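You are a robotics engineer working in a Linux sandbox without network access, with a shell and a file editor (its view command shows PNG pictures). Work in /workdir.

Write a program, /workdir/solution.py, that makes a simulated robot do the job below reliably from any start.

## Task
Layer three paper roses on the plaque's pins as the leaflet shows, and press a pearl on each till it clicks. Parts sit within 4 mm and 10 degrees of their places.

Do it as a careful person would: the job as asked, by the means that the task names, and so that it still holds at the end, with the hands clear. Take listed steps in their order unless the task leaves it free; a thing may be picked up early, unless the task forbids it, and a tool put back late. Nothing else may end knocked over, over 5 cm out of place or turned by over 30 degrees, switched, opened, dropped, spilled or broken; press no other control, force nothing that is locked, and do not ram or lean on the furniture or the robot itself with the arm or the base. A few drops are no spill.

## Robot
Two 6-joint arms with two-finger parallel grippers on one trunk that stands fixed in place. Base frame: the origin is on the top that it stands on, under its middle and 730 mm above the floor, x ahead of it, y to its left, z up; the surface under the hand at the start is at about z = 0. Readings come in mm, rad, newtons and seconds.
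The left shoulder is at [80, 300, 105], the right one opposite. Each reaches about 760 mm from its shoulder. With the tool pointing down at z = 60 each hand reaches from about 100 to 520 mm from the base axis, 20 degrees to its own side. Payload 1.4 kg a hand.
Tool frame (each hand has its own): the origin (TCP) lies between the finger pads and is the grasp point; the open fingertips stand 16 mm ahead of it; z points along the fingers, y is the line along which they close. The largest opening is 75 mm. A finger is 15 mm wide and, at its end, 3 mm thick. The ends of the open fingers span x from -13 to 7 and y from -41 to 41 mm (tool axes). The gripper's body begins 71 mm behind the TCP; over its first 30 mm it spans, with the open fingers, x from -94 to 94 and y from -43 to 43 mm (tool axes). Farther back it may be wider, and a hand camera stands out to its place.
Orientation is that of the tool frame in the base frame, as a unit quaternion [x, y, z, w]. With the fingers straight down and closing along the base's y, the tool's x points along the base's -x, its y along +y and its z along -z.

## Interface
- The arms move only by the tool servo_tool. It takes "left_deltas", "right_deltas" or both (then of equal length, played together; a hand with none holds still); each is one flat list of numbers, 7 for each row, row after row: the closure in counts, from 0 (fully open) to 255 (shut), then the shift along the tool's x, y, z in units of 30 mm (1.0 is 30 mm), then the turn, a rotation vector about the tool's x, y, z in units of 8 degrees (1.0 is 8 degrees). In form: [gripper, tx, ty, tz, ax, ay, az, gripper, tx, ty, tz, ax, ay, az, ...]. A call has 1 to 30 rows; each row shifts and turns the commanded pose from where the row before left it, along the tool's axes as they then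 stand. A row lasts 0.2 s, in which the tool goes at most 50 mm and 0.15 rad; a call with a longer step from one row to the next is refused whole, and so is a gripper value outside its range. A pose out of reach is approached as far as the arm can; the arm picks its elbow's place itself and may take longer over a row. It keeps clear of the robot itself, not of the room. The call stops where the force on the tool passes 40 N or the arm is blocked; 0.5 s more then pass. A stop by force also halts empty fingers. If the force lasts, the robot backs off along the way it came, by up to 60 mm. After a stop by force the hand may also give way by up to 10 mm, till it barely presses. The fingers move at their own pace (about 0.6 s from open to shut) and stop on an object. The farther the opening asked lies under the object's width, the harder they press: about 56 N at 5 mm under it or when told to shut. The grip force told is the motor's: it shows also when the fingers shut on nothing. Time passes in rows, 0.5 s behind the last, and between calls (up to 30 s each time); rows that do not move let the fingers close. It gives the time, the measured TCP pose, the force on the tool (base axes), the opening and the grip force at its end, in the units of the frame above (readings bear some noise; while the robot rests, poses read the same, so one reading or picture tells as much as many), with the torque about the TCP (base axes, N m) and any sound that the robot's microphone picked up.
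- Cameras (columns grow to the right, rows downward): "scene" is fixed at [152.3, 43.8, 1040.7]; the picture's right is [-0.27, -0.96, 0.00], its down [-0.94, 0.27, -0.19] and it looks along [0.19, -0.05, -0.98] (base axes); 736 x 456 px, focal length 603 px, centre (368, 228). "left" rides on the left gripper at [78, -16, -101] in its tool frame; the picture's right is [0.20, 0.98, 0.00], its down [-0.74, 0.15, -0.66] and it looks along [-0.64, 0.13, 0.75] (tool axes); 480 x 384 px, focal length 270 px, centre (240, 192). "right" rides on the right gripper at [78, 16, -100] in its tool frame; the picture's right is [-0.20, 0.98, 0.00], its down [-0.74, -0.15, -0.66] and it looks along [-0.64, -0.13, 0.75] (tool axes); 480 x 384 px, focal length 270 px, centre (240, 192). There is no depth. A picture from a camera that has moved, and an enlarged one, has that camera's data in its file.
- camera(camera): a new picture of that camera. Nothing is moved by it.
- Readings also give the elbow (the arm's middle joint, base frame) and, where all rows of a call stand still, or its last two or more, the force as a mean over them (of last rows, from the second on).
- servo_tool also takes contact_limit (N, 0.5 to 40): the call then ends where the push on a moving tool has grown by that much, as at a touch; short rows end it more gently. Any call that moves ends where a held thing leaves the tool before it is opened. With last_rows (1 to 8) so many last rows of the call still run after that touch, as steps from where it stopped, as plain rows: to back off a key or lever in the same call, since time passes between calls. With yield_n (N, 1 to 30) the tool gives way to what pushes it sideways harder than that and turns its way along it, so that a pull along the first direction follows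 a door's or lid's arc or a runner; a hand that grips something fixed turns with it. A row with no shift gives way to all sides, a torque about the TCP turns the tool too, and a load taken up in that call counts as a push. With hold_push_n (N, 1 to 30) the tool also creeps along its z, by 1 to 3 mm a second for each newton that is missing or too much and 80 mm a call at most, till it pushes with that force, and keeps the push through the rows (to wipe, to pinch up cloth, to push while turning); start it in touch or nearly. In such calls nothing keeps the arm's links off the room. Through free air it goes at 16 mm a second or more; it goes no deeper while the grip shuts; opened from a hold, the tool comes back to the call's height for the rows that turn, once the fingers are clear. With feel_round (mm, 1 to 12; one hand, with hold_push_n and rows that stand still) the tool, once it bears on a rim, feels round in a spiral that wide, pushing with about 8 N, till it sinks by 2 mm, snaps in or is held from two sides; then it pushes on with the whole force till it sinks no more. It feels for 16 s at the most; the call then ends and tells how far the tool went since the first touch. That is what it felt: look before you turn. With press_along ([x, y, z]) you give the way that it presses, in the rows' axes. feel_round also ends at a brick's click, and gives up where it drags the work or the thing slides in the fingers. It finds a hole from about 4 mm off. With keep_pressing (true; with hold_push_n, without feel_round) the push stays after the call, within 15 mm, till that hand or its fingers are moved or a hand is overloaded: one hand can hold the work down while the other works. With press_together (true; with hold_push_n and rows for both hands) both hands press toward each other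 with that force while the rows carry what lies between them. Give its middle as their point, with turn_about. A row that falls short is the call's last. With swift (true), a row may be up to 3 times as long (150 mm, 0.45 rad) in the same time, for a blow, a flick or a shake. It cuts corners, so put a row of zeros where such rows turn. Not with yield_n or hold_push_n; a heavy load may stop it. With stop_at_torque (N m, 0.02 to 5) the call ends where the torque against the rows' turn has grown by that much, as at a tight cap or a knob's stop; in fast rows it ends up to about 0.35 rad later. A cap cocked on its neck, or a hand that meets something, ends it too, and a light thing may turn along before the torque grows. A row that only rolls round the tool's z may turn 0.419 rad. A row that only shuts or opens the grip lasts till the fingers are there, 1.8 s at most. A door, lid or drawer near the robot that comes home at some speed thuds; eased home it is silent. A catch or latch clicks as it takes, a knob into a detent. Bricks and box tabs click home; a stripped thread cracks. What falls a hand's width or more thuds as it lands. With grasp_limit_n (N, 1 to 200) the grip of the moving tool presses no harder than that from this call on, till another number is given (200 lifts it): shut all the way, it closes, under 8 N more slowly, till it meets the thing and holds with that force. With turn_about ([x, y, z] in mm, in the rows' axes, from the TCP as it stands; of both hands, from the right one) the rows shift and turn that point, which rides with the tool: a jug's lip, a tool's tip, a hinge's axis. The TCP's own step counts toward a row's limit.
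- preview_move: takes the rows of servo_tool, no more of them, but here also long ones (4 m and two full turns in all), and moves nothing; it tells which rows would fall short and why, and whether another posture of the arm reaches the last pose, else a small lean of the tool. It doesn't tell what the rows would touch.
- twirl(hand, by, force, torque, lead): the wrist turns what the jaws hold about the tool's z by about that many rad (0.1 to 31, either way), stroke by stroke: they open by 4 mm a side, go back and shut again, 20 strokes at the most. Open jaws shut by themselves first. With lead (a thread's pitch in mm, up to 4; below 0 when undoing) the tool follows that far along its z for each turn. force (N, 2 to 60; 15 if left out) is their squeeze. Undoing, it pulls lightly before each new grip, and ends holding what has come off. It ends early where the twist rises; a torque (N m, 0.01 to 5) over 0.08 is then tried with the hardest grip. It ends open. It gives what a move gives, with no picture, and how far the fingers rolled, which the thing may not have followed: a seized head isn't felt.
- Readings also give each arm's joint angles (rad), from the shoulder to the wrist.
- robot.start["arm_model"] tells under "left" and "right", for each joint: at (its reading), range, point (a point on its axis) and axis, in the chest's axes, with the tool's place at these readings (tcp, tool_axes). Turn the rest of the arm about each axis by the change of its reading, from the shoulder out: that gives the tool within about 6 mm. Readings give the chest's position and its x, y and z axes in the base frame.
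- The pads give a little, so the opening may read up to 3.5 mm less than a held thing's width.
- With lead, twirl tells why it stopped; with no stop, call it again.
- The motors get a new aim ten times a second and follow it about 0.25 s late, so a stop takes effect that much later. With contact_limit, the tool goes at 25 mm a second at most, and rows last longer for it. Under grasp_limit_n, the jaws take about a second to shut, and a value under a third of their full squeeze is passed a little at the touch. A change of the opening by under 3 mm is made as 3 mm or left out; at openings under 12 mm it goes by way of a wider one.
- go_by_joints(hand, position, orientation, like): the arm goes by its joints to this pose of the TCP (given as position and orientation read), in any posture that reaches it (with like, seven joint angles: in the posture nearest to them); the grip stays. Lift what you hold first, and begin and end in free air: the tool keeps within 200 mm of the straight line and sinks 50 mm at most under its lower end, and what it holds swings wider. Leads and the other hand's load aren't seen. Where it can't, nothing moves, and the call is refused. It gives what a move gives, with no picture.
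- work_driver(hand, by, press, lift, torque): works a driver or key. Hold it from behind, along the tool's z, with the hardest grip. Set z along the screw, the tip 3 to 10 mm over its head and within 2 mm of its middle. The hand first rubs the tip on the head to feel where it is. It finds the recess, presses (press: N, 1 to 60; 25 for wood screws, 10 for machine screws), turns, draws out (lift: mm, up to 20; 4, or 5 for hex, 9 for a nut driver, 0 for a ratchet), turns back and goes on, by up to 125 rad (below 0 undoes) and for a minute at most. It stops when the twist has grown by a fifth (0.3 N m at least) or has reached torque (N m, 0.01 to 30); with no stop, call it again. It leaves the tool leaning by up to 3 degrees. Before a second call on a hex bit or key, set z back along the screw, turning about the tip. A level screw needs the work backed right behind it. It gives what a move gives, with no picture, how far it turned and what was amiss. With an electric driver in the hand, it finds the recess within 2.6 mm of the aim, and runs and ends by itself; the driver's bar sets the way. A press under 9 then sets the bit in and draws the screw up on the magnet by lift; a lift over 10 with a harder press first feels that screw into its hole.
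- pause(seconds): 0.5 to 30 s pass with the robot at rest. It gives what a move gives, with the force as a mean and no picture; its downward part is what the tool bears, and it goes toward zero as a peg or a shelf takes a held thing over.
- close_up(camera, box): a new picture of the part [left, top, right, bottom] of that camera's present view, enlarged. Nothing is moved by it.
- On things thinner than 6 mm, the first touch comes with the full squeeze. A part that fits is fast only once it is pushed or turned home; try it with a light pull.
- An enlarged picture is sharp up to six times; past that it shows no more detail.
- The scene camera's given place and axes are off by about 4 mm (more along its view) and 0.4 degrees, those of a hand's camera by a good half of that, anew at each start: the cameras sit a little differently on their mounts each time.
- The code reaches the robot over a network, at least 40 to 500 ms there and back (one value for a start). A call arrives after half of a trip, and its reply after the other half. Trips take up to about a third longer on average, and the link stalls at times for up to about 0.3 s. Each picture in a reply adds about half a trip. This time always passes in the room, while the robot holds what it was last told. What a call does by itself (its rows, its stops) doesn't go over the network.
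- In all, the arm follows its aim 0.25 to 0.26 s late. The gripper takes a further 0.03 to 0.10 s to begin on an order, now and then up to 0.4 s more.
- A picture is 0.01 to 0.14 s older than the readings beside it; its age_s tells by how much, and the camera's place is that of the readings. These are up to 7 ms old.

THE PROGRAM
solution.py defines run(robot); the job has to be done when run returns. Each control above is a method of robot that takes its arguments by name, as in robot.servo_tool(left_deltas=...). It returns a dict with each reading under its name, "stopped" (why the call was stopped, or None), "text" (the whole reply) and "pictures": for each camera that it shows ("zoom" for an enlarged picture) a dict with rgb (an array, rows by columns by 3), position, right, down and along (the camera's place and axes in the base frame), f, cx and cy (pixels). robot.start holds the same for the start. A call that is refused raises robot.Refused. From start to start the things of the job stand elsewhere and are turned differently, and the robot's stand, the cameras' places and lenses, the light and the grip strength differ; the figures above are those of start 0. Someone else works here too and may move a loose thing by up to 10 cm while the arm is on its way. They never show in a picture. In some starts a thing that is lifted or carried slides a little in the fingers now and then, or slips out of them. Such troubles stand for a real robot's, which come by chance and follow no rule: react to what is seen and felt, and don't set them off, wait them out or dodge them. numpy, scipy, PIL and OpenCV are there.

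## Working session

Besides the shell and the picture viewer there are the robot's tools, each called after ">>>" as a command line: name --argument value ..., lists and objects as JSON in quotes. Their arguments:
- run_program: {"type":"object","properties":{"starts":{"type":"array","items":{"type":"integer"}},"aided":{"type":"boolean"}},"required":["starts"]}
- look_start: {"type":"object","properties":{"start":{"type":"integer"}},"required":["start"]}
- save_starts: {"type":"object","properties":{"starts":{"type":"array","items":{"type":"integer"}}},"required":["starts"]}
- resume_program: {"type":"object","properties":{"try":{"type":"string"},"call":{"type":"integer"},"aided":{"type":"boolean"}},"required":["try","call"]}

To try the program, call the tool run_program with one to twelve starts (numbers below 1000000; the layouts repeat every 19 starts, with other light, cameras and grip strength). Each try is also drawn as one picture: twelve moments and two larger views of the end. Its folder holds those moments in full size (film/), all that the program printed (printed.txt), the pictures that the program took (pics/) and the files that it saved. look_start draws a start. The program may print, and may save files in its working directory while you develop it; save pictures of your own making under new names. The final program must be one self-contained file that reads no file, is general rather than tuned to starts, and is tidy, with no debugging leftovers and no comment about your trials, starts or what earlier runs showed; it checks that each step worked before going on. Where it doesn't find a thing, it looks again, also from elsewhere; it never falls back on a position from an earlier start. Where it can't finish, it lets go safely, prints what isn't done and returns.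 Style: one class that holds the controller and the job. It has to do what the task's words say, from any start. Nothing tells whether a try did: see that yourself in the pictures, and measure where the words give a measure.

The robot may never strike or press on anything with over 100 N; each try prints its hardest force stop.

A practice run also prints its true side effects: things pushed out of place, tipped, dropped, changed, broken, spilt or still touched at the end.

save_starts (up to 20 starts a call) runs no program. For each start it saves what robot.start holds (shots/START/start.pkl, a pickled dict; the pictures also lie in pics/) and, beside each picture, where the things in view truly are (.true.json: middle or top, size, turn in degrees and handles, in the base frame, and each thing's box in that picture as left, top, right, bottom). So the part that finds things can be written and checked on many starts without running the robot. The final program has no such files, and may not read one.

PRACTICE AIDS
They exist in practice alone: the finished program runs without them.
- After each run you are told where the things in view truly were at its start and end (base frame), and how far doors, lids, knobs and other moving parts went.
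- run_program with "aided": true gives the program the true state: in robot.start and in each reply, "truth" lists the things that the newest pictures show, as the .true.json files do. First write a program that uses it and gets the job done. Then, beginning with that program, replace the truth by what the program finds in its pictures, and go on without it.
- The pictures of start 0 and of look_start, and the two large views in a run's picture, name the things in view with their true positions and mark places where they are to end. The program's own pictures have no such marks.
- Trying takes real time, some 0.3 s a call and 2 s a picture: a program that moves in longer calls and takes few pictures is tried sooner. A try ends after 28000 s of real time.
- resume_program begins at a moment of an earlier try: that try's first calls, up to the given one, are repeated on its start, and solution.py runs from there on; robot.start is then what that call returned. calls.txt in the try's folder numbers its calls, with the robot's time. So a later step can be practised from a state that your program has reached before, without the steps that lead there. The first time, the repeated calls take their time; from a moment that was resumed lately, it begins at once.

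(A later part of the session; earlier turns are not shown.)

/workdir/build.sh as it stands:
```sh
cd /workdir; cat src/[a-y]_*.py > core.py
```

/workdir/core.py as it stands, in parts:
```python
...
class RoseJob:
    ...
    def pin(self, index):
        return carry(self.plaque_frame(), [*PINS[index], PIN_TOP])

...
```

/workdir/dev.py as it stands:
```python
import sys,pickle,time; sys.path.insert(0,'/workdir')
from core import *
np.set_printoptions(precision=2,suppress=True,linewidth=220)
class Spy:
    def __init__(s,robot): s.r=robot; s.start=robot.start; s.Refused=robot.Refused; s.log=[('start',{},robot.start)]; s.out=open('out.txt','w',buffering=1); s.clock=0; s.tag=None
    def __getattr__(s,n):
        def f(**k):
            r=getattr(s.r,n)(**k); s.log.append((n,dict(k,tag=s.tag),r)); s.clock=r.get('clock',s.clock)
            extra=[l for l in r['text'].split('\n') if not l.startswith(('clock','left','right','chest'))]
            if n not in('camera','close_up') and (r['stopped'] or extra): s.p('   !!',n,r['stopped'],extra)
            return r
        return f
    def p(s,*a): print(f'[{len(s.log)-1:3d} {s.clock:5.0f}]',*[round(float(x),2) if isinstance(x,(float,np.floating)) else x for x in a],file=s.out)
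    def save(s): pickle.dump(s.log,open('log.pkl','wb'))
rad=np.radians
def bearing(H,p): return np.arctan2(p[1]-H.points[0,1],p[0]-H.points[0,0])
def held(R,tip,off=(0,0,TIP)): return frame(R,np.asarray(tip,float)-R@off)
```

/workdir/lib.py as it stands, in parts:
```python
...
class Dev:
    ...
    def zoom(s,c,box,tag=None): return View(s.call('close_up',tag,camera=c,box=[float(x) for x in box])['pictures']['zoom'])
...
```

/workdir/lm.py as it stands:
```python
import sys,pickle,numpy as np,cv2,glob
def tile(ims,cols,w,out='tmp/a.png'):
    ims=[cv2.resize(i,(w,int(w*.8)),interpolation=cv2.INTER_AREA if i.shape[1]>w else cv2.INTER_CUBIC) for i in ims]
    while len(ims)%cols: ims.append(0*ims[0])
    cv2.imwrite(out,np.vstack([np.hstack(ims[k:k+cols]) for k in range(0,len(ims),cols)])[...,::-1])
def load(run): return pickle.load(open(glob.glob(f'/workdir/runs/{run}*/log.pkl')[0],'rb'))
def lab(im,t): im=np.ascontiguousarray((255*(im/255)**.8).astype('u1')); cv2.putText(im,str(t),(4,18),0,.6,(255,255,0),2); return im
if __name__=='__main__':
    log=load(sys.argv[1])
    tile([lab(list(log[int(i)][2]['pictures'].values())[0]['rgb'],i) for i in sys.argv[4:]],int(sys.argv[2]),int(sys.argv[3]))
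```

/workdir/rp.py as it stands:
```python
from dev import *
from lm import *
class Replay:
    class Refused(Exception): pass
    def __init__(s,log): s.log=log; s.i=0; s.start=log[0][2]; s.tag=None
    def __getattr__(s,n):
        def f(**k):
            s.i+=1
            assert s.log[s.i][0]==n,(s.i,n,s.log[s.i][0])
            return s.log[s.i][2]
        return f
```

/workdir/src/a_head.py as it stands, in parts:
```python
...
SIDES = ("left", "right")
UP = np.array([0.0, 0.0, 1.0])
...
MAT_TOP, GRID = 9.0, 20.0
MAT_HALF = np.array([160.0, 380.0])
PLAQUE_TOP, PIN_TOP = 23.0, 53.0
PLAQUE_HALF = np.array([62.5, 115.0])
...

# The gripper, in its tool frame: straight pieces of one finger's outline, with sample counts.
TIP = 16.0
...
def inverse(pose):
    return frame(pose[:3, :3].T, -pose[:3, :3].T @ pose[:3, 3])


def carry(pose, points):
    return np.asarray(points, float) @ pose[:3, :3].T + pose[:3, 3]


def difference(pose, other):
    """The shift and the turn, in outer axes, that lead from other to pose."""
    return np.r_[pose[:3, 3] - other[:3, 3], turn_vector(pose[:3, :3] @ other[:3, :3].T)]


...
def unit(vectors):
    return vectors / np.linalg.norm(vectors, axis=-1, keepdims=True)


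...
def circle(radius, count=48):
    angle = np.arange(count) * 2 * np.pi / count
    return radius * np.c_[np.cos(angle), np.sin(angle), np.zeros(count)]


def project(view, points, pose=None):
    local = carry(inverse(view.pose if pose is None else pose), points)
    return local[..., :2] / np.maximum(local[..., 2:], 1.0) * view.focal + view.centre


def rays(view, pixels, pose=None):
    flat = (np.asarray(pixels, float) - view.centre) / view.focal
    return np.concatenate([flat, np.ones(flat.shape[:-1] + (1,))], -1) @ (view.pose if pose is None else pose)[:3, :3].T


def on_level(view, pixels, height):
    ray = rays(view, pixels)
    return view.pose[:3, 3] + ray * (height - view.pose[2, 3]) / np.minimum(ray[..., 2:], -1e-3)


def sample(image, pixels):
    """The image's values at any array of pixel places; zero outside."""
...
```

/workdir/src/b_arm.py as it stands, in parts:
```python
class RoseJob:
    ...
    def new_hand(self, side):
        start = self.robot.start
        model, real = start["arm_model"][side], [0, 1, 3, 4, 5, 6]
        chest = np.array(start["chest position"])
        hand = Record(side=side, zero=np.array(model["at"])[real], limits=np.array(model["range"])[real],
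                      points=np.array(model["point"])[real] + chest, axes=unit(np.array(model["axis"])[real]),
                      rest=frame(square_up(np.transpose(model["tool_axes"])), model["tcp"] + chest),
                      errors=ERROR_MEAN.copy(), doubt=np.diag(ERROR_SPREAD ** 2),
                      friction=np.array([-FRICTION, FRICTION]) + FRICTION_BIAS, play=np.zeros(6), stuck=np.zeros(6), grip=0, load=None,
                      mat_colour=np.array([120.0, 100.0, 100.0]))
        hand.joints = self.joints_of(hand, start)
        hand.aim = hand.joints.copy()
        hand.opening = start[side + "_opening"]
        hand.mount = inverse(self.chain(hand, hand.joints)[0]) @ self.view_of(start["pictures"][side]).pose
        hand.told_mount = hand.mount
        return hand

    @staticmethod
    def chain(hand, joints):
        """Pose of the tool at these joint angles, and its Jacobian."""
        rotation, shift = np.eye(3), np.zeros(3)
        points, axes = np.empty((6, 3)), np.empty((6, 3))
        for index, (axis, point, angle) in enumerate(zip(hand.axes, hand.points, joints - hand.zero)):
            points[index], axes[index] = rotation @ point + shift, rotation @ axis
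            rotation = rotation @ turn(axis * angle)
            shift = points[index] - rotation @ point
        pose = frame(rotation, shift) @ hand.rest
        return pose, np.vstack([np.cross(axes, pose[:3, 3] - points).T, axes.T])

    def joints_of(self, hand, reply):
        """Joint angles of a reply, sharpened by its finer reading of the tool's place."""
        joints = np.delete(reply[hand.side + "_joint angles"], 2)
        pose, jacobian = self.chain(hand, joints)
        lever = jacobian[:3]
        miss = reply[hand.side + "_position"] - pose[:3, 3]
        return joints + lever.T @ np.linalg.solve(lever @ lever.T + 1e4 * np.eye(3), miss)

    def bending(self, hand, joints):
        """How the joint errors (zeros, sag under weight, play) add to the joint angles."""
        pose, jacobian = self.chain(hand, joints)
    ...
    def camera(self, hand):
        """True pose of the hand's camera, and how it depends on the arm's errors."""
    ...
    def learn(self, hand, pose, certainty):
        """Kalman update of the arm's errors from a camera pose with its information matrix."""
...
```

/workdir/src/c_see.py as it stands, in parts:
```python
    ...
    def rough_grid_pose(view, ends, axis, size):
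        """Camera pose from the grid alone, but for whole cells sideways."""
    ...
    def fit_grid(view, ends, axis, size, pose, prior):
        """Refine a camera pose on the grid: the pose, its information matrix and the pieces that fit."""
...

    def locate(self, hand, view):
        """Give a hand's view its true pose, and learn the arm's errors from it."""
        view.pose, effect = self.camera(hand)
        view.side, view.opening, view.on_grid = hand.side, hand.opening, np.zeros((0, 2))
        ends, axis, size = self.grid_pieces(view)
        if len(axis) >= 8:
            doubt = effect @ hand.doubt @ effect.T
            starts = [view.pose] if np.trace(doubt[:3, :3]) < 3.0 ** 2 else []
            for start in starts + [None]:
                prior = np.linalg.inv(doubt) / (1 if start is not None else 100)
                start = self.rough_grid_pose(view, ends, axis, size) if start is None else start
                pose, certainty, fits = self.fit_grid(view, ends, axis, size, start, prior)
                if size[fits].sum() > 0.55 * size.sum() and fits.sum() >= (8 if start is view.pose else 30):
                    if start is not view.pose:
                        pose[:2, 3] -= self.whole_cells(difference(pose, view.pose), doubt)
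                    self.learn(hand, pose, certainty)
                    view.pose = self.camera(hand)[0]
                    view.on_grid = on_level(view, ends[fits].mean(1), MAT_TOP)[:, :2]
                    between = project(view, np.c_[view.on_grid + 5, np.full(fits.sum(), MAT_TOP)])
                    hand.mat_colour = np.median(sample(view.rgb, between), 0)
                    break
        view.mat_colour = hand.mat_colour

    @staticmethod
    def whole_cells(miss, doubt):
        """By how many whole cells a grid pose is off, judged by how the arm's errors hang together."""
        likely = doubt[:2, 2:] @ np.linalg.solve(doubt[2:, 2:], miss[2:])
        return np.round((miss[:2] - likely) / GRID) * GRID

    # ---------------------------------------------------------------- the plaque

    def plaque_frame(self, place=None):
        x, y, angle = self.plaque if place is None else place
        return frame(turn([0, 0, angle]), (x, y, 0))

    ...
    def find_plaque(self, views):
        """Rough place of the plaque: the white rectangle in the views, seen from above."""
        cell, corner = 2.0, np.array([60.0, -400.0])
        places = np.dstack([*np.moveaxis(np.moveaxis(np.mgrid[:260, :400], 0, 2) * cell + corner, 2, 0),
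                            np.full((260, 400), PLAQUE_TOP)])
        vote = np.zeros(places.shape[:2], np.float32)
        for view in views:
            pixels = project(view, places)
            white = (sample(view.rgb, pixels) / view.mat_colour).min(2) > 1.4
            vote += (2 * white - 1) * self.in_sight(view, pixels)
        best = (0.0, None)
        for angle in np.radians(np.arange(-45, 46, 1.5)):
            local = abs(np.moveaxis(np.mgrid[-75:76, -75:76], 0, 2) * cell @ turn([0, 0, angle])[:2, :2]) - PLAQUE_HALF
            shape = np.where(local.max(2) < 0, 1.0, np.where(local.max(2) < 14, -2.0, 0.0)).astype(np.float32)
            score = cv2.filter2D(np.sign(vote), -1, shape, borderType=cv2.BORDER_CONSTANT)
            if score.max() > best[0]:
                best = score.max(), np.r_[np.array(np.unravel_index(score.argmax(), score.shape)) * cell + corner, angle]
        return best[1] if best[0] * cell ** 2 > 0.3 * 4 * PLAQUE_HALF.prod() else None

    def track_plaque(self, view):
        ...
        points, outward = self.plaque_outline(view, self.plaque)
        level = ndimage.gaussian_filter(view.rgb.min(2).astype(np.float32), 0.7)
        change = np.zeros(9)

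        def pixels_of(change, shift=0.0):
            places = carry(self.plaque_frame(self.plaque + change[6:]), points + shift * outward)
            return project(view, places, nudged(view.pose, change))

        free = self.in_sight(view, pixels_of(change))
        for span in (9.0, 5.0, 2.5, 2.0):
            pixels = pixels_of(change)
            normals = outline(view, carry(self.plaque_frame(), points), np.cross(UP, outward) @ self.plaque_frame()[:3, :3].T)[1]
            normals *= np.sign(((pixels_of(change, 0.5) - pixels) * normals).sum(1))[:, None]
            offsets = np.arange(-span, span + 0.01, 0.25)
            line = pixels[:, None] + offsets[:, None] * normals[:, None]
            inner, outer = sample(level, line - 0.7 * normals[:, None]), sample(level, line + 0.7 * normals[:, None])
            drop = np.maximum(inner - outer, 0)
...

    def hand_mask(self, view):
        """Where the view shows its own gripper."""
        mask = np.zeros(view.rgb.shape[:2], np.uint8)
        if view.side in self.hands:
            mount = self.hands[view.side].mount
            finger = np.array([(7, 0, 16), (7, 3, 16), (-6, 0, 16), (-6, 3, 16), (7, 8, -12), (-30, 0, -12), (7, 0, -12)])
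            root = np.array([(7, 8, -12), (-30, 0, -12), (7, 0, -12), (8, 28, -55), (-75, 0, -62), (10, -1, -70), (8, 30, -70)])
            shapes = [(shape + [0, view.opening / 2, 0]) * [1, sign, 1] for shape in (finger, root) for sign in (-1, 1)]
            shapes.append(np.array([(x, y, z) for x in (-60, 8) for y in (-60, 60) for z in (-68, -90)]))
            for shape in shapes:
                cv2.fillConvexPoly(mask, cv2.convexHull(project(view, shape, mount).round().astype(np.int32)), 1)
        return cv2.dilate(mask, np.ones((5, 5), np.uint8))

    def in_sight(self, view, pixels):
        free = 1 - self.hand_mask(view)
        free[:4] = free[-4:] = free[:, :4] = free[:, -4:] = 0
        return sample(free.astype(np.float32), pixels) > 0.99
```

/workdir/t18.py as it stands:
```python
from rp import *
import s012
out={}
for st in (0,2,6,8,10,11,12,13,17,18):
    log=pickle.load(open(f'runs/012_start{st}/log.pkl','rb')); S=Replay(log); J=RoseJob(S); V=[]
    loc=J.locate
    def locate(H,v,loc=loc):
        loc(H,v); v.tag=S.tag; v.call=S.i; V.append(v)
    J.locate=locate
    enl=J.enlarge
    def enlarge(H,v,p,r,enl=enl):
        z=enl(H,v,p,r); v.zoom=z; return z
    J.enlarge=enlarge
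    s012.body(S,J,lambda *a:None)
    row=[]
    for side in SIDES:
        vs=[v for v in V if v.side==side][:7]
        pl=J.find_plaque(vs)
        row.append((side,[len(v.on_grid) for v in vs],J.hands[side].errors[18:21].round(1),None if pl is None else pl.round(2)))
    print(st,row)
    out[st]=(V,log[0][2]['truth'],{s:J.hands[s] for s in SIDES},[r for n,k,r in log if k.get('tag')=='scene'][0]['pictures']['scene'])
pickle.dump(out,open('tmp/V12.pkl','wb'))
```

View /workdir/tmp/a.png

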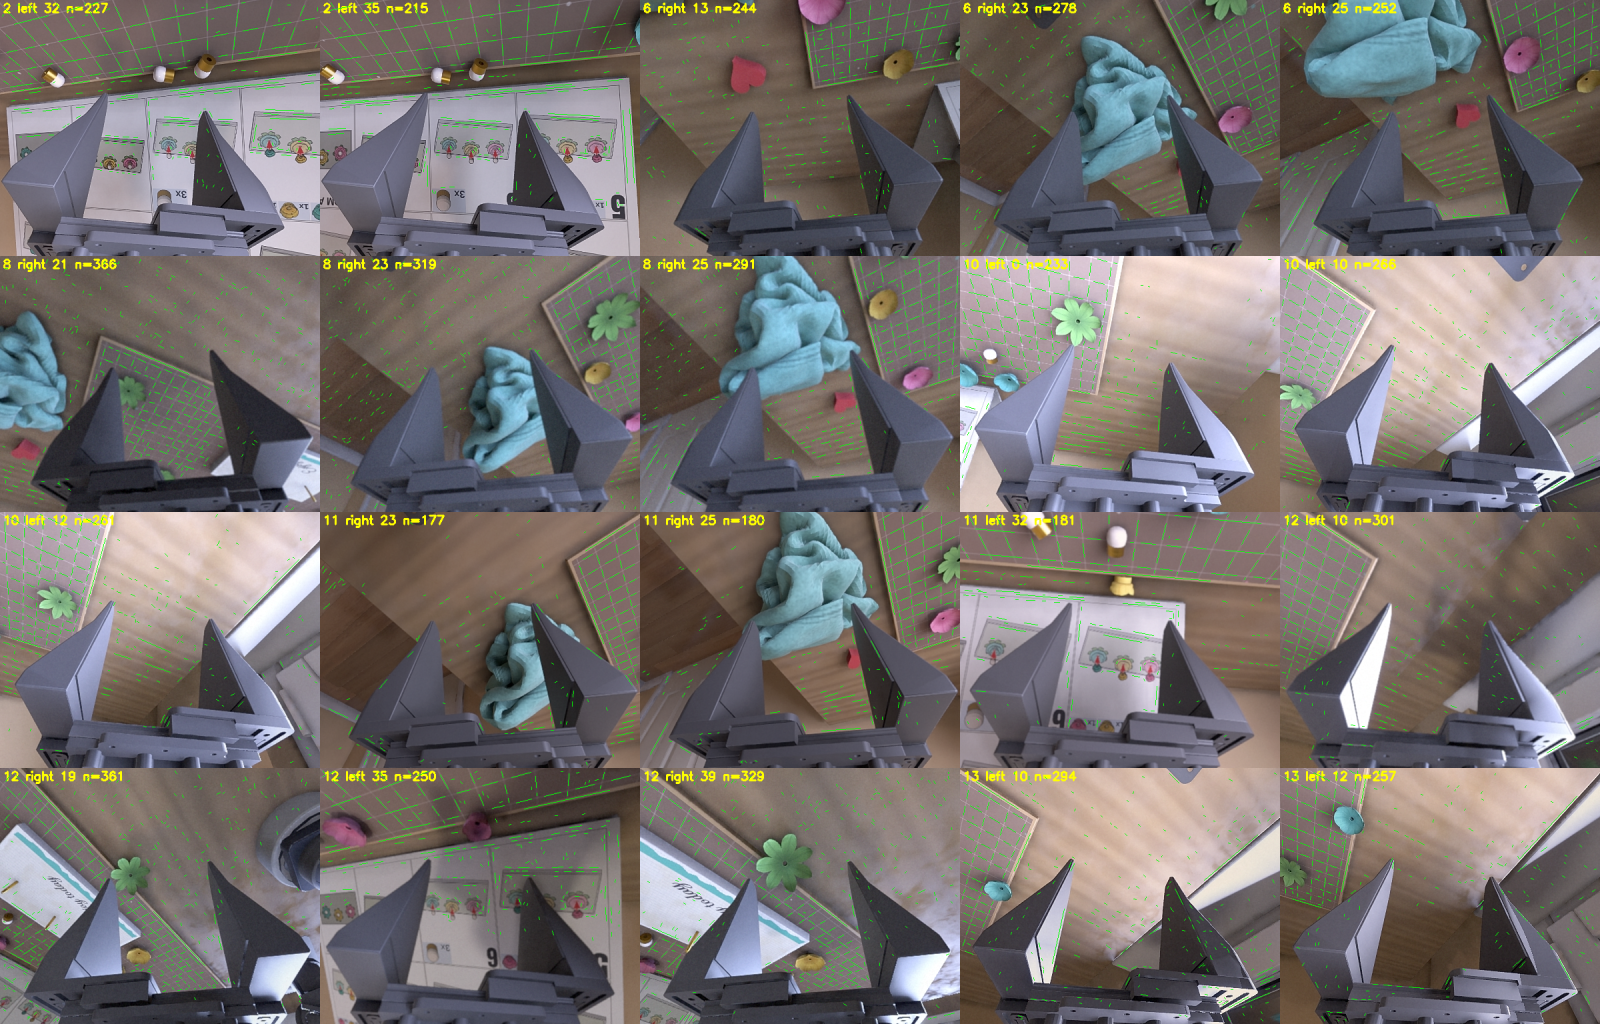

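```bash
cd /workdir && python - <<'E'
import re
s=open('src/c_see.py').read()
old=s[s.index("    def locate(self"):s.index("    @staticmethod\n    def whole_cells")]
new='''    def locate(self, hand, view):
        """Give a hand's view its true pose, and learn the arm's errors from it."""
        view.pose, effect = self.camera(hand)
        view.side, view.opening, view.on_grid = hand.side, hand.opening, np.zeros((0, 2))
        view.free = self.free_of_gripper(hand, view)
        ends, axis, size = self.grid_pieces(view)
        useful = sample(view.free, ends.mean(1)) > 0.99
        if hand.knows_mat:
            useful &= box_distance(on_level(view, ends.mean(1), MAT_TOP)[:, :2] - self.mat, MAT_HALF) < 0
        ends, axis, size = ends[useful], axis[useful], size[useful]
        doubt = effect @ hand.doubt @ effect.T
        for roughly in (False, True)[int(np.trace(doubt[:3, :3]) > 3.0 ** 2):] if len(axis) >= 10 else ():
            start = self.rough_grid_pose(view, ends, axis, size) if roughly else view.pose
            prior = np.linalg.inv(doubt) / (100 if roughly else 1)
            pose, _, fits = self.fit_grid(view, ends, axis, size, start, prior)
            places = on_level(view, ends.mean(1), MAT_TOP)[:, :2]
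            near = np.linalg.norm(places - places[:, None], axis=2) < 1.5 * GRID
            gridded = (near @ (size * fits) > 0.6 * (near @ size)) & (near @ (fits & (axis == 0))) & (near @ (fits & (axis == 1)))
            if (gridded & fits).sum() >= (30 if roughly else 10) and size[gridded].sum() > 0.25 * size.sum():
                pose, certainty, fits = self.fit_grid(view, ends[gridded], axis[gridded], size[gridded], pose, prior)
                if roughly:
                    pose[:2, 3] -= self.whole_cells(difference(pose, view.pose), doubt)
                self.learn(hand, pose, certainty)
                view.pose = self.camera(hand)[0]
                lines = on_level(view, ends[gridded][fits].mean(1), MAT_TOP)
                view.on_grid = lines[:, :2]
                hand.mat_colour = np.median(sample(view.rgb, project(view, lines + [5, 5, 0])), 0)
                break
        view.mat_colour = hand.mat_colour

'''
s=s.replace(old,new)
old=s[s.index("    def hand_mask(self"):]
s=s.replace(old,'')
s=s.replace("    @staticmethod\n    def grid_pieces",'''    @staticmethod
    def free_of_gripper(hand, view):
        """1 where the view shows the room, 0 on its own gripper and at its border."""
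        finger = np.array([(7, 0, 16), (7, 3, 16), (-6, 0, 16), (-6, 3, 16), (7, 8, -12), (-30, 0, -12), (7, 0, -12)])
        root = np.array([(7, 8, -12), (-30, 0, -12), (7, 0, -12), (8, 28, -55), (-75, 0, -62), (10, -1, -70), (8, 30, -70)])
        shapes = [(shape + [0, hand.opening / 2, 0]) * [1, sign, 1] for shape in (finger, root) for sign in (-1, 1)]
        shapes.append(np.array([(x, y, z) for x in (-60, 8) for y in (-60, 60) for z in (-68, -90)]))
        free = np.zeros(view.rgb.shape[:2], np.float32)
        free[1:-1, 1:-1] = 1
        for shape in shapes:
            cv2.fillConvexPoly(free, cv2.convexHull(project(view, shape, hand.mount).round().astype(np.int32)), 0)
        return cv2.erode(free, np.ones((5, 5), np.uint8))

    @staticmethod
    def grid_pieces''')
s=s.replace("self.in_sight(view, pixels)","(sample(view.free, pixels) > 0.99)").replace("self.in_sight(view, pixels_of(change))","sample(view.free, pixels_of(change)) > 0.99")
open('src/c_see.py','w').write(s.rstrip()+'\n')
s=open('src/b_arm.py').read()
s=s.replace("mat_colour=np.array([120.0, 100.0, 100.0]))","mat_colour=np.array([120.0, 100.0, 100.0]), knows_mat=False)")
open('src/b_arm.py','w').write(s)
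s=open('src/a_head.py').read()
s=s.replace("def project(view",'''def box_distance(offsets, half):
    """Distance of points from the edge of a centred rectangle; below zero inside."""
    beyond = abs(offsets) - half
    return np.linalg.norm(np.maximum(beyond, 0), axis=-1) + np.minimum(beyond.max(-1), 0)


def project(view''')
open('src/a_head.py','w').write(s)
E
sh build.sh; sed -i 's/row.append((side.*/g=np.vstack([v.on_grid for v in vs]); row.append((side,[len(v.on_grid) for v in vs],np.r_[np.sort(g,0)[[0,3]].T.ravel(),np.sort(g,0)[[-4,-1]].T.ravel()].round(),None if pl is None else pl[:2].round(2)))/' t18.py; python t18.py
```

```text
0 [('left', [222, 280, 265, 119, 172, 150, 252], array([ 237.,  237., -270., -259.,  540.,  540.,  420.,  420.]), array([338.,  52.])), ('right', [188, 275, 291, 205, 129, 107, 128], array([ 217.,  217., -322., -320.,  520.,  520.,  259.,  361.]), array([318.,  50.]))]
2 [('left', [205, 289, 234, 134, 171, 133, 231], array([ 237.,  237., -300., -260.,  540.,  540.,  420.,  420.]), array([340.,  52.])), ('right', [141, 264, 283, 154, 143, 82, 113], array([ 226.,  237., -320., -320.,  540.,  540.,  260.,  280.]), array([338.,  50.]))]
6 [('left', [164, 141, 232, 168, 268, 258, 223], array([ 100.,  117., -220., -203.,  420.,  443.,  480.,  480.]), array([220., 110.])), ('right', [53, 124, 188, 227, 215, 91, 67], array([ 120.,  140., -514., -260.,  440.,  440.,  280.,  301.]), array([238., 110.]))]
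8 [('left', [228, 259, 268, 131, 138, 207, 317], array([ 237.,  238., -220., -199.,  540.,  540.,  480.,  480.]), array([338., 110.])), ('right', [117, 223, 252, 170, 129, 64, 84], array([ 217.,  217., -280., -280.,  511.,  519.,  271.,  306.]), array([320.,  90.]))]
10 [('left', [59, 242, 308, 182, 121, 71, 100], array([ 237.,  240., -386., -299.,  540.,  540.,  282.,  307.]), array([340., -86.])), ('right', [249, 254, 280, 124, 136, 150, 245], array([ 237.,  237., -460., -460.,  540.,  540.,  260.,  261.]), array([338., -90.]))]
11 [('left', [234, 247, 261, 124, 149, 171, 256], array([ 237.,  240., -261., -240.,  540.,  540.,  460.,  460.]), array([338.,  90.])), ('right', [111, 227, 328, 184, 125, 58, 70], array([ 213.,  237., -489., -262.,  540.,  560.,  260.,  275.]), array([340., 110.]))]
12 [('left', [114, 227, 261, 195, 141, 86, 100], array([ 217.,  220., -300., -260.,  519.,  521.,  280.,  283.]), array([320., -86.])), ('right', [256, 229, 238, 107, 126, 205, 276], array([ 237.,  237., -480., -480.,  540.,  540.,  241.,  251.]), array([ 338., -110.]))]
13 [('left', [112, 239, 317, 180, 118, 59, 77], array([ 220.,  237., -300., -280.,  540.,  540.,  263.,  621.]), array([ 340., -106.])), ('right', [243, 252, 274, 145, 152, 207, 288], array([ 217.,  217., -460., -460.,  520.,  520.,  240.,  259.]), array([318., -90.]))]
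17 [('left', [157, 256, 250, 170, 166, 76, 111], array([ 217.,  217., -284., -260.,  520.,  541.,  320.,  323.]), array([320., -42.])), ('right', [224, 258, 225, 109, 125, 148, 206], array([ 237.,  237., -420., -420.,  540.,  540.,  220.,  308.]), array([338., -50.]))]
18 [('left', [190, 289, 259, 159, 159, 87, 158], array([ 237.,  237., -320., -259.,  540.,  540.,  360.,  360.]), array([340.,  -6.])), ('right', [216, 292, 237, 149, 185, 126, 206], array([ 237.,  238., -403., -380.,  540.,  540.,  260.,  280.]), array([340., -10.]))]
```

```bash
cd /workdir && cat > t19.py <<'E'
from rp import *
D=pickle.load(open('tmp/V12.pkl','rb'))
Y0={0:50,2:50,6:100,8:100,10:-100,11:100,12:-100,13:-100,17:-50,18:0}
def mat_centre(views,side):
    lines=np.round(np.vstack([v.on_grid for v in views])/GRID).astype(int)
    x=np.convolve(np.bincount(lines[:,0].clip(0)),np.ones(16)).argmax()*GRID-150
    y,c=np.unique(lines[:,1],return_counts=True); y=y[c>=8]*GRID
    return np.array([x,y.max()-370 if side=='left' else y.min()+370])
def masks(view):
    level = np.log((cv2.GaussianBlur(view.rgb.astype(np.float32),(0,0),0.7)+4)/(view.mat_colour+4))
    red, blue, light = level[...,0]-level[...,1], level[...,2]-level[...,1], level.mean(2)
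    return dict(green=(red<-0.33)&(blue<-0.22), teal=(red<-0.48)&(blue>=-0.22), pink=(red>0.18)&(blue>0.17),
                yellow=(blue<-0.47+0.25*light)&(red>-0.33), white=(light>0.3)&(abs(red+0.15)<0.15)&(abs(blue)<0.17))
if __name__=='__main__':
  for st,(V,T,H,sc) in D.items():
    true=np.array([280 if st==6 else 380,Y0[st]]); offs={}
    for side in SIDES:
        c=mat_centre([v for v in V if v.side==side][:7],side); offs[side]=c-true
        for v in V:
            if v.side==side:
                v.pose=v.pose.copy(); v.pose[:2,3]-=offs[side]; v.on_grid=v.on_grid-offs[side]
                if hasattr(v,'zoom'): v.zoom.pose=v.pose
    print(st,offs)
  pickle.dump(D,open('tmp/V12b.pkl','wb'))
  rs=np.arange(0,32,1.); zs=np.arange(-2,21,2.)
  for kind in ('leaf','large','medium','small'):
    acc=np.zeros((len(zs),len(rs))); n=0; per=[]
    for st,(V,T,H,sc) in D.items():
        for v in V:
            m=None
            for t in T:
                if kind in t['name'] and t['tilt']==0 and t['centre'][2]==16:
                    c=np.array(t['centre'])-[0,0,7]; px=project(v,c+circle(36))
                    if (sample(v.free,px)<.99).any() or carry(inverse(v.pose),c)[2]<50: continue
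                    m=m or masks(v); col=[k for k in m if k in t['name']][0]
                    pts=c+rs[None,:,None,None]*circle(1,24)+zs[:,None,None,None]*UP
                    val=sample(m[col].astype('f4'),project(v,pts)); per.append(val)
    per=np.array(per); print(kind,len(per))
    # fraction inside for the worst sector of each ring
    w=np.sort(np.mean([np.roll(per,k,-1) for k in (-1,0,1)],0),-1)[...,1]
    w=np.quantile(w,.25,axis=0)
    print(' '.join(f"z{z:.0f}:{(np.cumprod(np.r_[np.ones(5),w[i,5:]]>.5).sum()-.5):.1f}" for i,z in enumerate(zs)))
    w=per.mean((0,3)); print(' '.join(f"z{z:.0f}:{(w[i,5:].sum()+4.5):.1f}" for i,z in enumerate(zs)))
E
python t19.py
```

```text
0 {'left': array([10.,  0.]), 'right': array([-10.,   0.])}
2 {'left': array([10.,  0.]), 'right': array([10.,  0.])}
6 {'left': array([-10.,  10.]), 'right': array([10., 10.])}
8 {'left': array([10., 10.]), 'right': array([-10., -10.])}
10 {'left': array([10., 10.]), 'right': array([10., 10.])}
11 {'left': array([ 10., -10.]), 'right': array([10., 10.])}
12 {'left': array([-10.,  10.]), 'right': array([ 10., -10.])}
13 {'left': array([ 10., -10.]), 'right': array([-10.,  10.])}
17 {'left': array([-10.,   0.]), 'right': array([10.,  0.])}
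18 {'left': array([ 10., -10.]), 'right': array([ 10., -10.])}
leaf 32
z-2:14.5 z0:16.5 z2:19.5 z4:20.5 z6:22.5 z8:22.5 z10:20.5 z12:17.5 z14:15.5 z16:10.5 z18:8.5 z20:6.5
z-2:24.3 z0:24.6 z2:24.9 z4:25.1 z6:25.1 z8:25.0 z10:24.8 z12:24.5 z14:24.0 z16:23.4 z18:22.7 z20:21.8
large 19
z-2:7.5 z0:9.5 z2:12.5 z4:14.5 z6:17.5 z8:19.5 z10:21.5 z12:21.5 z14:19.5 z16:16.5 z18:13.5 z20:10.5
z-2:20.9 z0:21.7 z2:22.4 z4:22.9 z6:23.2 z8:23.3 z10:23.1 z12:22.9 z14:22.6 z16:22.2 z18:21.7 z20:20.9
medium 35
z-2:5.5 z0:8.5 z2:9.5 z4:11.5 z6:13.5 z8:14.5 z10:15.5 z12:16.5 z14:14.5 z16:12.5 z18:9.5 z20:7.5
z-2:16.2 z0:16.9 z2:17.5 z4:17.9 z6:18.1 z8:18.2 z10:18.1 z12:17.9 z14:17.7 z16:17.2 z18:16.6 z20:15.9
small 66
z-2:4.5 z0:4.5 z2:5.5 z4:7.5 z6:8.5 z8:9.5 z10:10.5 z12:10.5 z14:9.5 z16:7.5 z18:4.5 z20:4.5
z-2:11.2 z0:11.8 z2:12.2 z4:12.5 z6:12.7 z8:12.8 z10:12.8 z12:12.7 z14:12.4 z16:12.0 z18:11.4 z20:10.8
```

```bash
cd /workdir && python - <<'E'
s=open('src/a_head.py').read()
s=s.replace("# The gripper, in its tool frame",'''# The leaflet's recipe: the kinds in their order, and the roses' colours from left to right.
STEPS = ("leaf", "large", "medium", "small", "pearl")
ROSES = ("pink", "yellow", "teal")
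# Outlines of the parts (radius, height above the base), and their widths between the pads.
PROFILES = dict(leaf=((7.5, 0), (27, 7)), large=((7.5, 0), (16, 4.5), (23, 11)), medium=((7.5, 0), (13.5, 5), (17.6, 12)),
                small=((6.5, 0), (10.5, 5), (12.4, 12.5)), pearl=((6.5, 0), (6.5, 8.5), (7, 10), (7, 12), (6, 15), (3.5, 17.3)))
WIDTHS = dict(leaf=58.0, large=47.0, medium=36.0, small=25.0, pearl=14.0)
MIDDLE, SLEEVE = 7.0, 8.5

# The gripper, in its tool frame''')
s=s.replace("def project(view",'''def standing(axes):
    """Rotations that tip the z axis over to these directions."""
    hinge = np.cross(UP, axes + np.array([1e-9, 0, 0]))
    angle = np.arccos(np.clip(axes[..., 2:], -1, 1))
    return Rotation.from_rotvec(unit(hinge) * angle).as_matrix()


def skin(kind):
    """Points all over a part's hull, from its middle, and their normals, as long as their share of the area."""
    corners = np.array([(0, 0), *PROFILES[kind], (0, PROFILES[kind][-1][1])], float)
    spacing, points, normals = WIDTHS[kind] / (8 if kind == "pearl" else 12), [], []
    for first, last in zip(corners, corners[1:]):
        rings = int(np.ceil(np.linalg.norm(last - first) / spacing))
        outward, upward = (last - first) / rings
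        for radius, height in first + (np.arange(rings)[:, None] + 0.5) * (outward, upward):
            spokes = circle(1, int(2 * np.pi * radius / spacing) + 3)
            points.append(radius * spokes + (height - MIDDLE) * UP)
            normals.append((upward * spokes - outward * UP) * 2 * np.pi * radius / len(spokes))
    return np.vstack(points), np.vstack(normals)


def project(view''')
open('src/a_head.py','w').write(s)
E
cat > src/d_parts.py <<'E'

    # ---------------------------------------------------------------- finding the parts

    def ground(self, places):
        """Height of the table, the mat or the plaque under these places."""
        on_plaque = (abs((places[..., :2] - self.plaque[:2]) @ self.plaque_frame()[:2, :2]) < PLAQUE_HALF).all(-1)
        return np.where(on_plaque, PLAQUE_TOP, MAT_TOP * (abs(places[..., :2] - self.mat) < MAT_HALF).all(-1))

    @staticmethod
    def paint(view, points):
        """Mask of what the hull of these points covers in a view."""
        mask = np.zeros(view.rgb.shape[:2], np.uint8)
        if carry(inverse(view.pose), points)[:, 2].min() > 20:
            cv2.fillConvexPoly(mask, cv2.convexHull((project(view, points) * 16).astype(np.int32)), 1, shift=4)
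        return mask > 0

    @staticmethod
    def colours(view):
        """Masks of the parts' colours, judged against the mat's."""
        level = np.log((cv2.GaussianBlur(view.rgb.astype(np.float32), (0, 0), 0.7) + 4) / (view.mat_colour + 4))
        red, blue, light = level[..., 0] - level[..., 1], level[..., 2] - level[..., 1], level.mean(2)
        return dict(green=(red < -0.33) & (blue < -0.22), teal=(red < -0.48) & (blue >= -0.22),
                    pink=(red > 0.18) & (blue > 0.17) & (red - blue < 0.45),
                    yellow=(blue < np.minimum(-0.47 + 0.25 * light, -0.38)) & (red > -0.33) & (red - blue > 0.3),
                    white=(light > 0.22) & (abs(red + 0.15) < 0.13) & (abs(blue) < 0.2))

    def evidence(self, view):
        """For each colour a map: 1 where the view shows it, -1 where it doesn't, 0 where it can't tell."""
        free, masks = view.free > 0, self.colours(view)
        for index, height in enumerate(self.heights):
            foot = self.pin(index) * [1, 1, 0] + PLAQUE_TOP * UP
            free &= ~self.paint(view, np.vstack([foot + circle(4, 8), foot + circle(4, 8) + 33 * UP]))
            if height:
                free &= ~self.paint(view, np.vstack([foot + circle(31) + 7 * UP, foot + circle(15) + (8 + 7 * height) * UP]))
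        band = carry(self.plaque_frame(), [(x, y, z) for x in (-66, -42) for y in (-118, 118) for z in (MAT_TOP, PLAQUE_TOP)])
        masks["teal"] &= ~self.paint(view, band)
        for colour in ("green",) + ROSES:
            masks[colour] = ndimage.binary_fill_holes(masks[colour] & free)
        masks["green"] = cv2.morphologyEx(masks["green"].astype(np.uint8), cv2.MORPH_CLOSE, np.ones((7, 7), np.uint8)) > 0
        return {colour: ((2 * mask - 1) * free).astype(np.float32) for colour, mask in masks.items()}

    def resting(self, kind, centres, axes):
        """The parts' skins, with their middles over these places, let down onto the ground."""
        points, normals = (each @ standing(axes).transpose(0, 2, 1) for each in self.skins[kind])
        points = points + centres[:, None] * [1, 1, 0]
        lift = (self.ground(points) - points[..., 2]).max(1)
        return np.c_[centres[:, :2], lift], points + lift[:, None, None] * UP, normals

    def agreement(self, part, points, normals, sighting):
        """Area in which a view bears out these skins, less that in which it doesn't; and the area that it can judge."""
        facing = np.maximum(np.einsum("hpi,hi->hp", normals, unit(sighting.pose[:3, 3] - points.mean(1))), 0)
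        pixels = project(sighting, points)
        seen = sample(sighting.maps[part.colour], pixels)
        if part.kind == "pearl":
            sleeve = self.skins["pearl"][0][:, 2] < SLEEVE - MIDDLE
            seen = np.where(sleeve, sample(sighting.maps["yellow"], pixels), seen)
        return (facing * seen).sum(1), (facing * abs(seen)).sum(1), facing.sum(1)

    def fit_part(self, part, afresh):
        """Set the part where, and as, it fits its sightings best; upright unless a tilt fits clearly better."""
        def scores(centres, axes):
            centres, points, normals = self.resting(part.kind, centres, axes)
            return centres, sum(self.agreement(part, points, normals, each)[0] for each in part.sightings)

        def polish(centre, axis, wobble):
            for spread in (2.5, 1.6, 1.0, 0.6, 0.35):
                steps = np.vstack([np.zeros(6), self.random.normal(size=(40, 6))]) * spread
                axes = unit(axis + wobble * steps[:, 3:])
                centres, score = scores(centre + steps[:, :3], axes)
                centre, axis = centres[score.argmax()], axes[score.argmax()]
            return score.max(), centre, axis

        eye = part.sightings[-1].pose[:3, 3]
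        axes = np.vstack([UP, part.axis, unit(self.random.normal(size=(150 if afresh else 0, 3)))])
        centres = np.tile(part.centre, (len(axes), 1))
        for _ in range(2):
            heights = self.resting(part.kind, centres, axes)[0][:, 2:]
            centres = eye + (part.centre - eye) * (heights - eye[2]) / (part.centre[2] - eye[2])
        upright = polish(centres[0], UP, 0.0)
        order = np.argsort(-scores(centres, axes)[1])
        tilted = max((polish(centres[each], axes[each], 0.08) for each in order[:3]), key=lambda fit: fit[0])
        part.score, part.centre, part.axis = upright if upright[0] > tilted[0] - 0.035 * abs(tilted[0]) else tilted

    def judge(self, part, view):
        """The shares of a part that a view can judge and that it bears out, and the part's mask there."""
        _, points, normals = self.resting(part.kind, part.centre[None], part.axis[None])
        score, judged, whole = (each[0] for each in self.agreement(part, points, normals, view))
        return judged / whole, score / (judged + 1e-6), self.paint(view, points[0])

    def sighting(self, view, part):
        """The piece of a view's evidence round a part."""
        middle = project(view, part.centre)
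        left, top = np.maximum(middle - 130, 0).astype(int)
        maps = {colour: each[top:top + 260, left:left + 260].copy() for colour, each in view.maps.items()}
        return Record(pose=view.pose, focal=view.focal, centre=view.centre - [left, top], maps=maps)

    def blobs(self, view, colour, taken):
        """Patches of a colour that no known part explains: their middles on the ground, their lengths and masks."""
        count, labels, stats, middles = cv2.connectedComponentsWithStats(((view.maps[colour] > 0) & ~taken).astype(np.uint8))
        for label in np.flatnonzero(stats[1:, 4] >= 15) + 1:
            centre = on_level(view, middles[label], MAT_TOP + MIDDLE)
            centre = on_level(view, middles[label], self.ground(centre) + MIDDLE)
            sight = centre - view.pose[:3, 3]
            if -sight[2] > 0.45 * np.linalg.norm(sight) and self.in_workspace(centre):
                spots = unit(rays(view, np.argwhere(labels == label)[:, ::-1])) * np.linalg.norm(sight)
                yield centre, 4 * np.sqrt(np.linalg.eigvalsh(np.cov(spots.T))[-1]), labels == label

    def in_workspace(self, place):
        behind_leaflet = place[0] > self.mat[0] + LEAFLET_FOOT and abs(place[1] - self.mat[1]) < LEAFLET_HALF + 100
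        return box_distance(place[:2] - self.mat, MAT_HALF) < 160 and not behind_leaflet

    def observe(self, view):
        """Bring the list of loose parts up to date with a view."""
        view.maps = self.evidence(view)
        taken = np.zeros(view.rgb.shape[:2], bool)
        for part in list(self.parts):
            judged, borne, mask = self.judge(part, view)
            if judged > 0.5 and mask.any() and unit(view.pose[:3, 3] - part.centre)[2] > 0.45:
                sighting = self.sighting(view, part)
                if borne > -0.3:
                    part.sightings = part.sightings[-2:] + [sighting]
                    self.fit_part(part, borne < 0.85 or part.axis[2] < 1)
                    judged, borne, mask = self.judge(part, view)
                if borne < 0.55 and judged > 0.7:
                    self.parts.remove(part)
                    continue
                part.seen = view
            taken |= ndimage.binary_dilation(mask, iterations=3)
        for colour in ("green",) + ROSES + ("white",):
            for centre, length, patch in self.blobs(view, colour, taken):
                part = self.name_blob(view, colour, centre, length) if (patch & ~taken).sum() > patch.sum() / 2 else None
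                if part:
                    self.parts.append(part)
                    taken |= ndimage.binary_dilation(self.judge(part, view)[2], iterations=3)

    def name_blob(self, view, colour, centre, length):
        """The part that a patch of colour is, if any."""
        kinds = dict(green=STEPS[:1], yellow=STEPS[1:], white=STEPS[4:]).get(colour, STEPS[1:4])
        found = []
        for kind in kinds:
            if 0.7 * WIDTHS[kind] < length < 1.45 * WIDTHS[kind]:
                part = Record(kind=kind, colour="white" if kind == "pearl" else colour, centre=centre, axis=UP, seen=view)
                part.sightings = [self.sighting(view, part)]
                self.fit_part(part, True)
                judged, borne, mask = self.judge(part, view)
                rim = ndimage.binary_dilation(mask, iterations=5) & ~ndimage.binary_dilation(mask, iterations=2)
                spill = (view.maps["yellow" if kind == "pearl" else colour][rim] > 0).mean() if mask.any() else 1
                if judged > 0.75 and borne > 0.6 and spill < 0.25 and self.in_workspace(part.centre):
                    found.append(part)
        return max(found, key=lambda part: part.score, default=None)
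E
python - <<'E'
s=open('/workdir/src/a_head.py').read()
s=s.replace("\n# The leaflet's recipe","# The leaflet stands behind the mat and leans back: its foot from the mat's middle, half its width, its slope.\nLEAFLET_FOOT, LEAFLET_HALF, LEAFLET_SLOPE = 186.0, 215.0, 0.36\n\n# The leaflet's recipe")
open('/workdir/src/a_head.py','w').write(s)
E
cat > src/y_tmp.py <<'E'

    def __init__(self, robot):
        self.robot = robot
        self.hands = {side: self.new_hand(side) for side in SIDES} if robot else {}
        self.plaque = self.mat = None
        self.parts, self.heights = [], [0, 0, 0]
        self.skins = {kind: skin(kind) for kind in STEPS}
        self.random = np.random.default_rng(0)
E
sh build.sh
cat > t20.py <<'E'
from rp import *
from t19 import Y0
D=pickle.load(open('tmp/V12b.pkl','rb'))
def report(J,T):
    T=[t for t in T if 'layer' in t['name'] or 'pearl' in t['name']]; used=set(); errs=[]; txt=[]
    for t in T:
        c=[(np.linalg.norm((p.centre+p.axis*(2 if p.kind=='pearl' else 0)-t['centre'])[:2]),i) for i,p in enumerate(J.parts) if p.kind in t['name'] and (p.colour in t['name'] or p.kind=='pearl')]
        if not c or min(c)[0]>15: txt.append(f"MISS {t['name']} {t['centre']} {t['tilt']}"); continue
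        d,i=min(c); used.add(i); p=J.parts[i]; tilt=np.degrees(np.arccos(p.axis[2])); errs.append(d)
        if d>2.5 or abs(tilt-t['tilt'])>8 or (t['tilt'] not in (0,89)): txt.append(f"{t['name']} {t['centre']} d={d:.1f} dz={p.centre[2]-t['centre'][2]:.1f} tilt {tilt:.0f}/{t['tilt']} az {np.degrees(np.arctan2(p.axis[1],p.axis[0])):.0f} n={len(p.sightings)}")
    for i,p in enumerate(J.parts):
        if i not in used: txt.append(f"EXTRA {p.kind} {p.colour} {p.centre.round()} tilt {np.degrees(np.arccos(p.axis[2])):.0f} n={len(p.sightings)} call {p.seen.call}")
    return f'{len(errs)}/{len(T)} rms {np.sqrt(np.mean(np.square(errs))):.1f}',txt
if __name__=='__main__':
  for st in [int(a) for a in sys.argv[2:]] or D:
    V,T,H,sc=D[st]; J=RoseJob(None); J.hands=H; J.mat=np.array([280 if st==6 else 380,Y0[st]],float); J.plaque=np.r_[J.mat-[50,0],0]
    t=time.time()
    for v in V:
        if sys.argv[1]=='all' or not isinstance(v.tag,tuple): J.observe(v)
    a,txt=report(J,T); print(st,a,f'{time.time()-t:.0f}s'); [print('    ',x) for x in txt]
E
python t20.py survey
```

```text
Traceback (most recent call last):
  File "/workdir/t20.py", line 19, in <module>
    if sys.argv[1]=='all' or not isinstance(v.tag,tuple): J.observe(v)
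                                                          ~~~~~~~~~^^^
  File "/workdir/core.py", line 794, in observe
    self.parts.remove(part)
    ~~~~~~~~~~~~~~~~~^^^^^^
ValueError: The truth value of an array with more than one element is ambiguous. Use a.any() or a.all()
```

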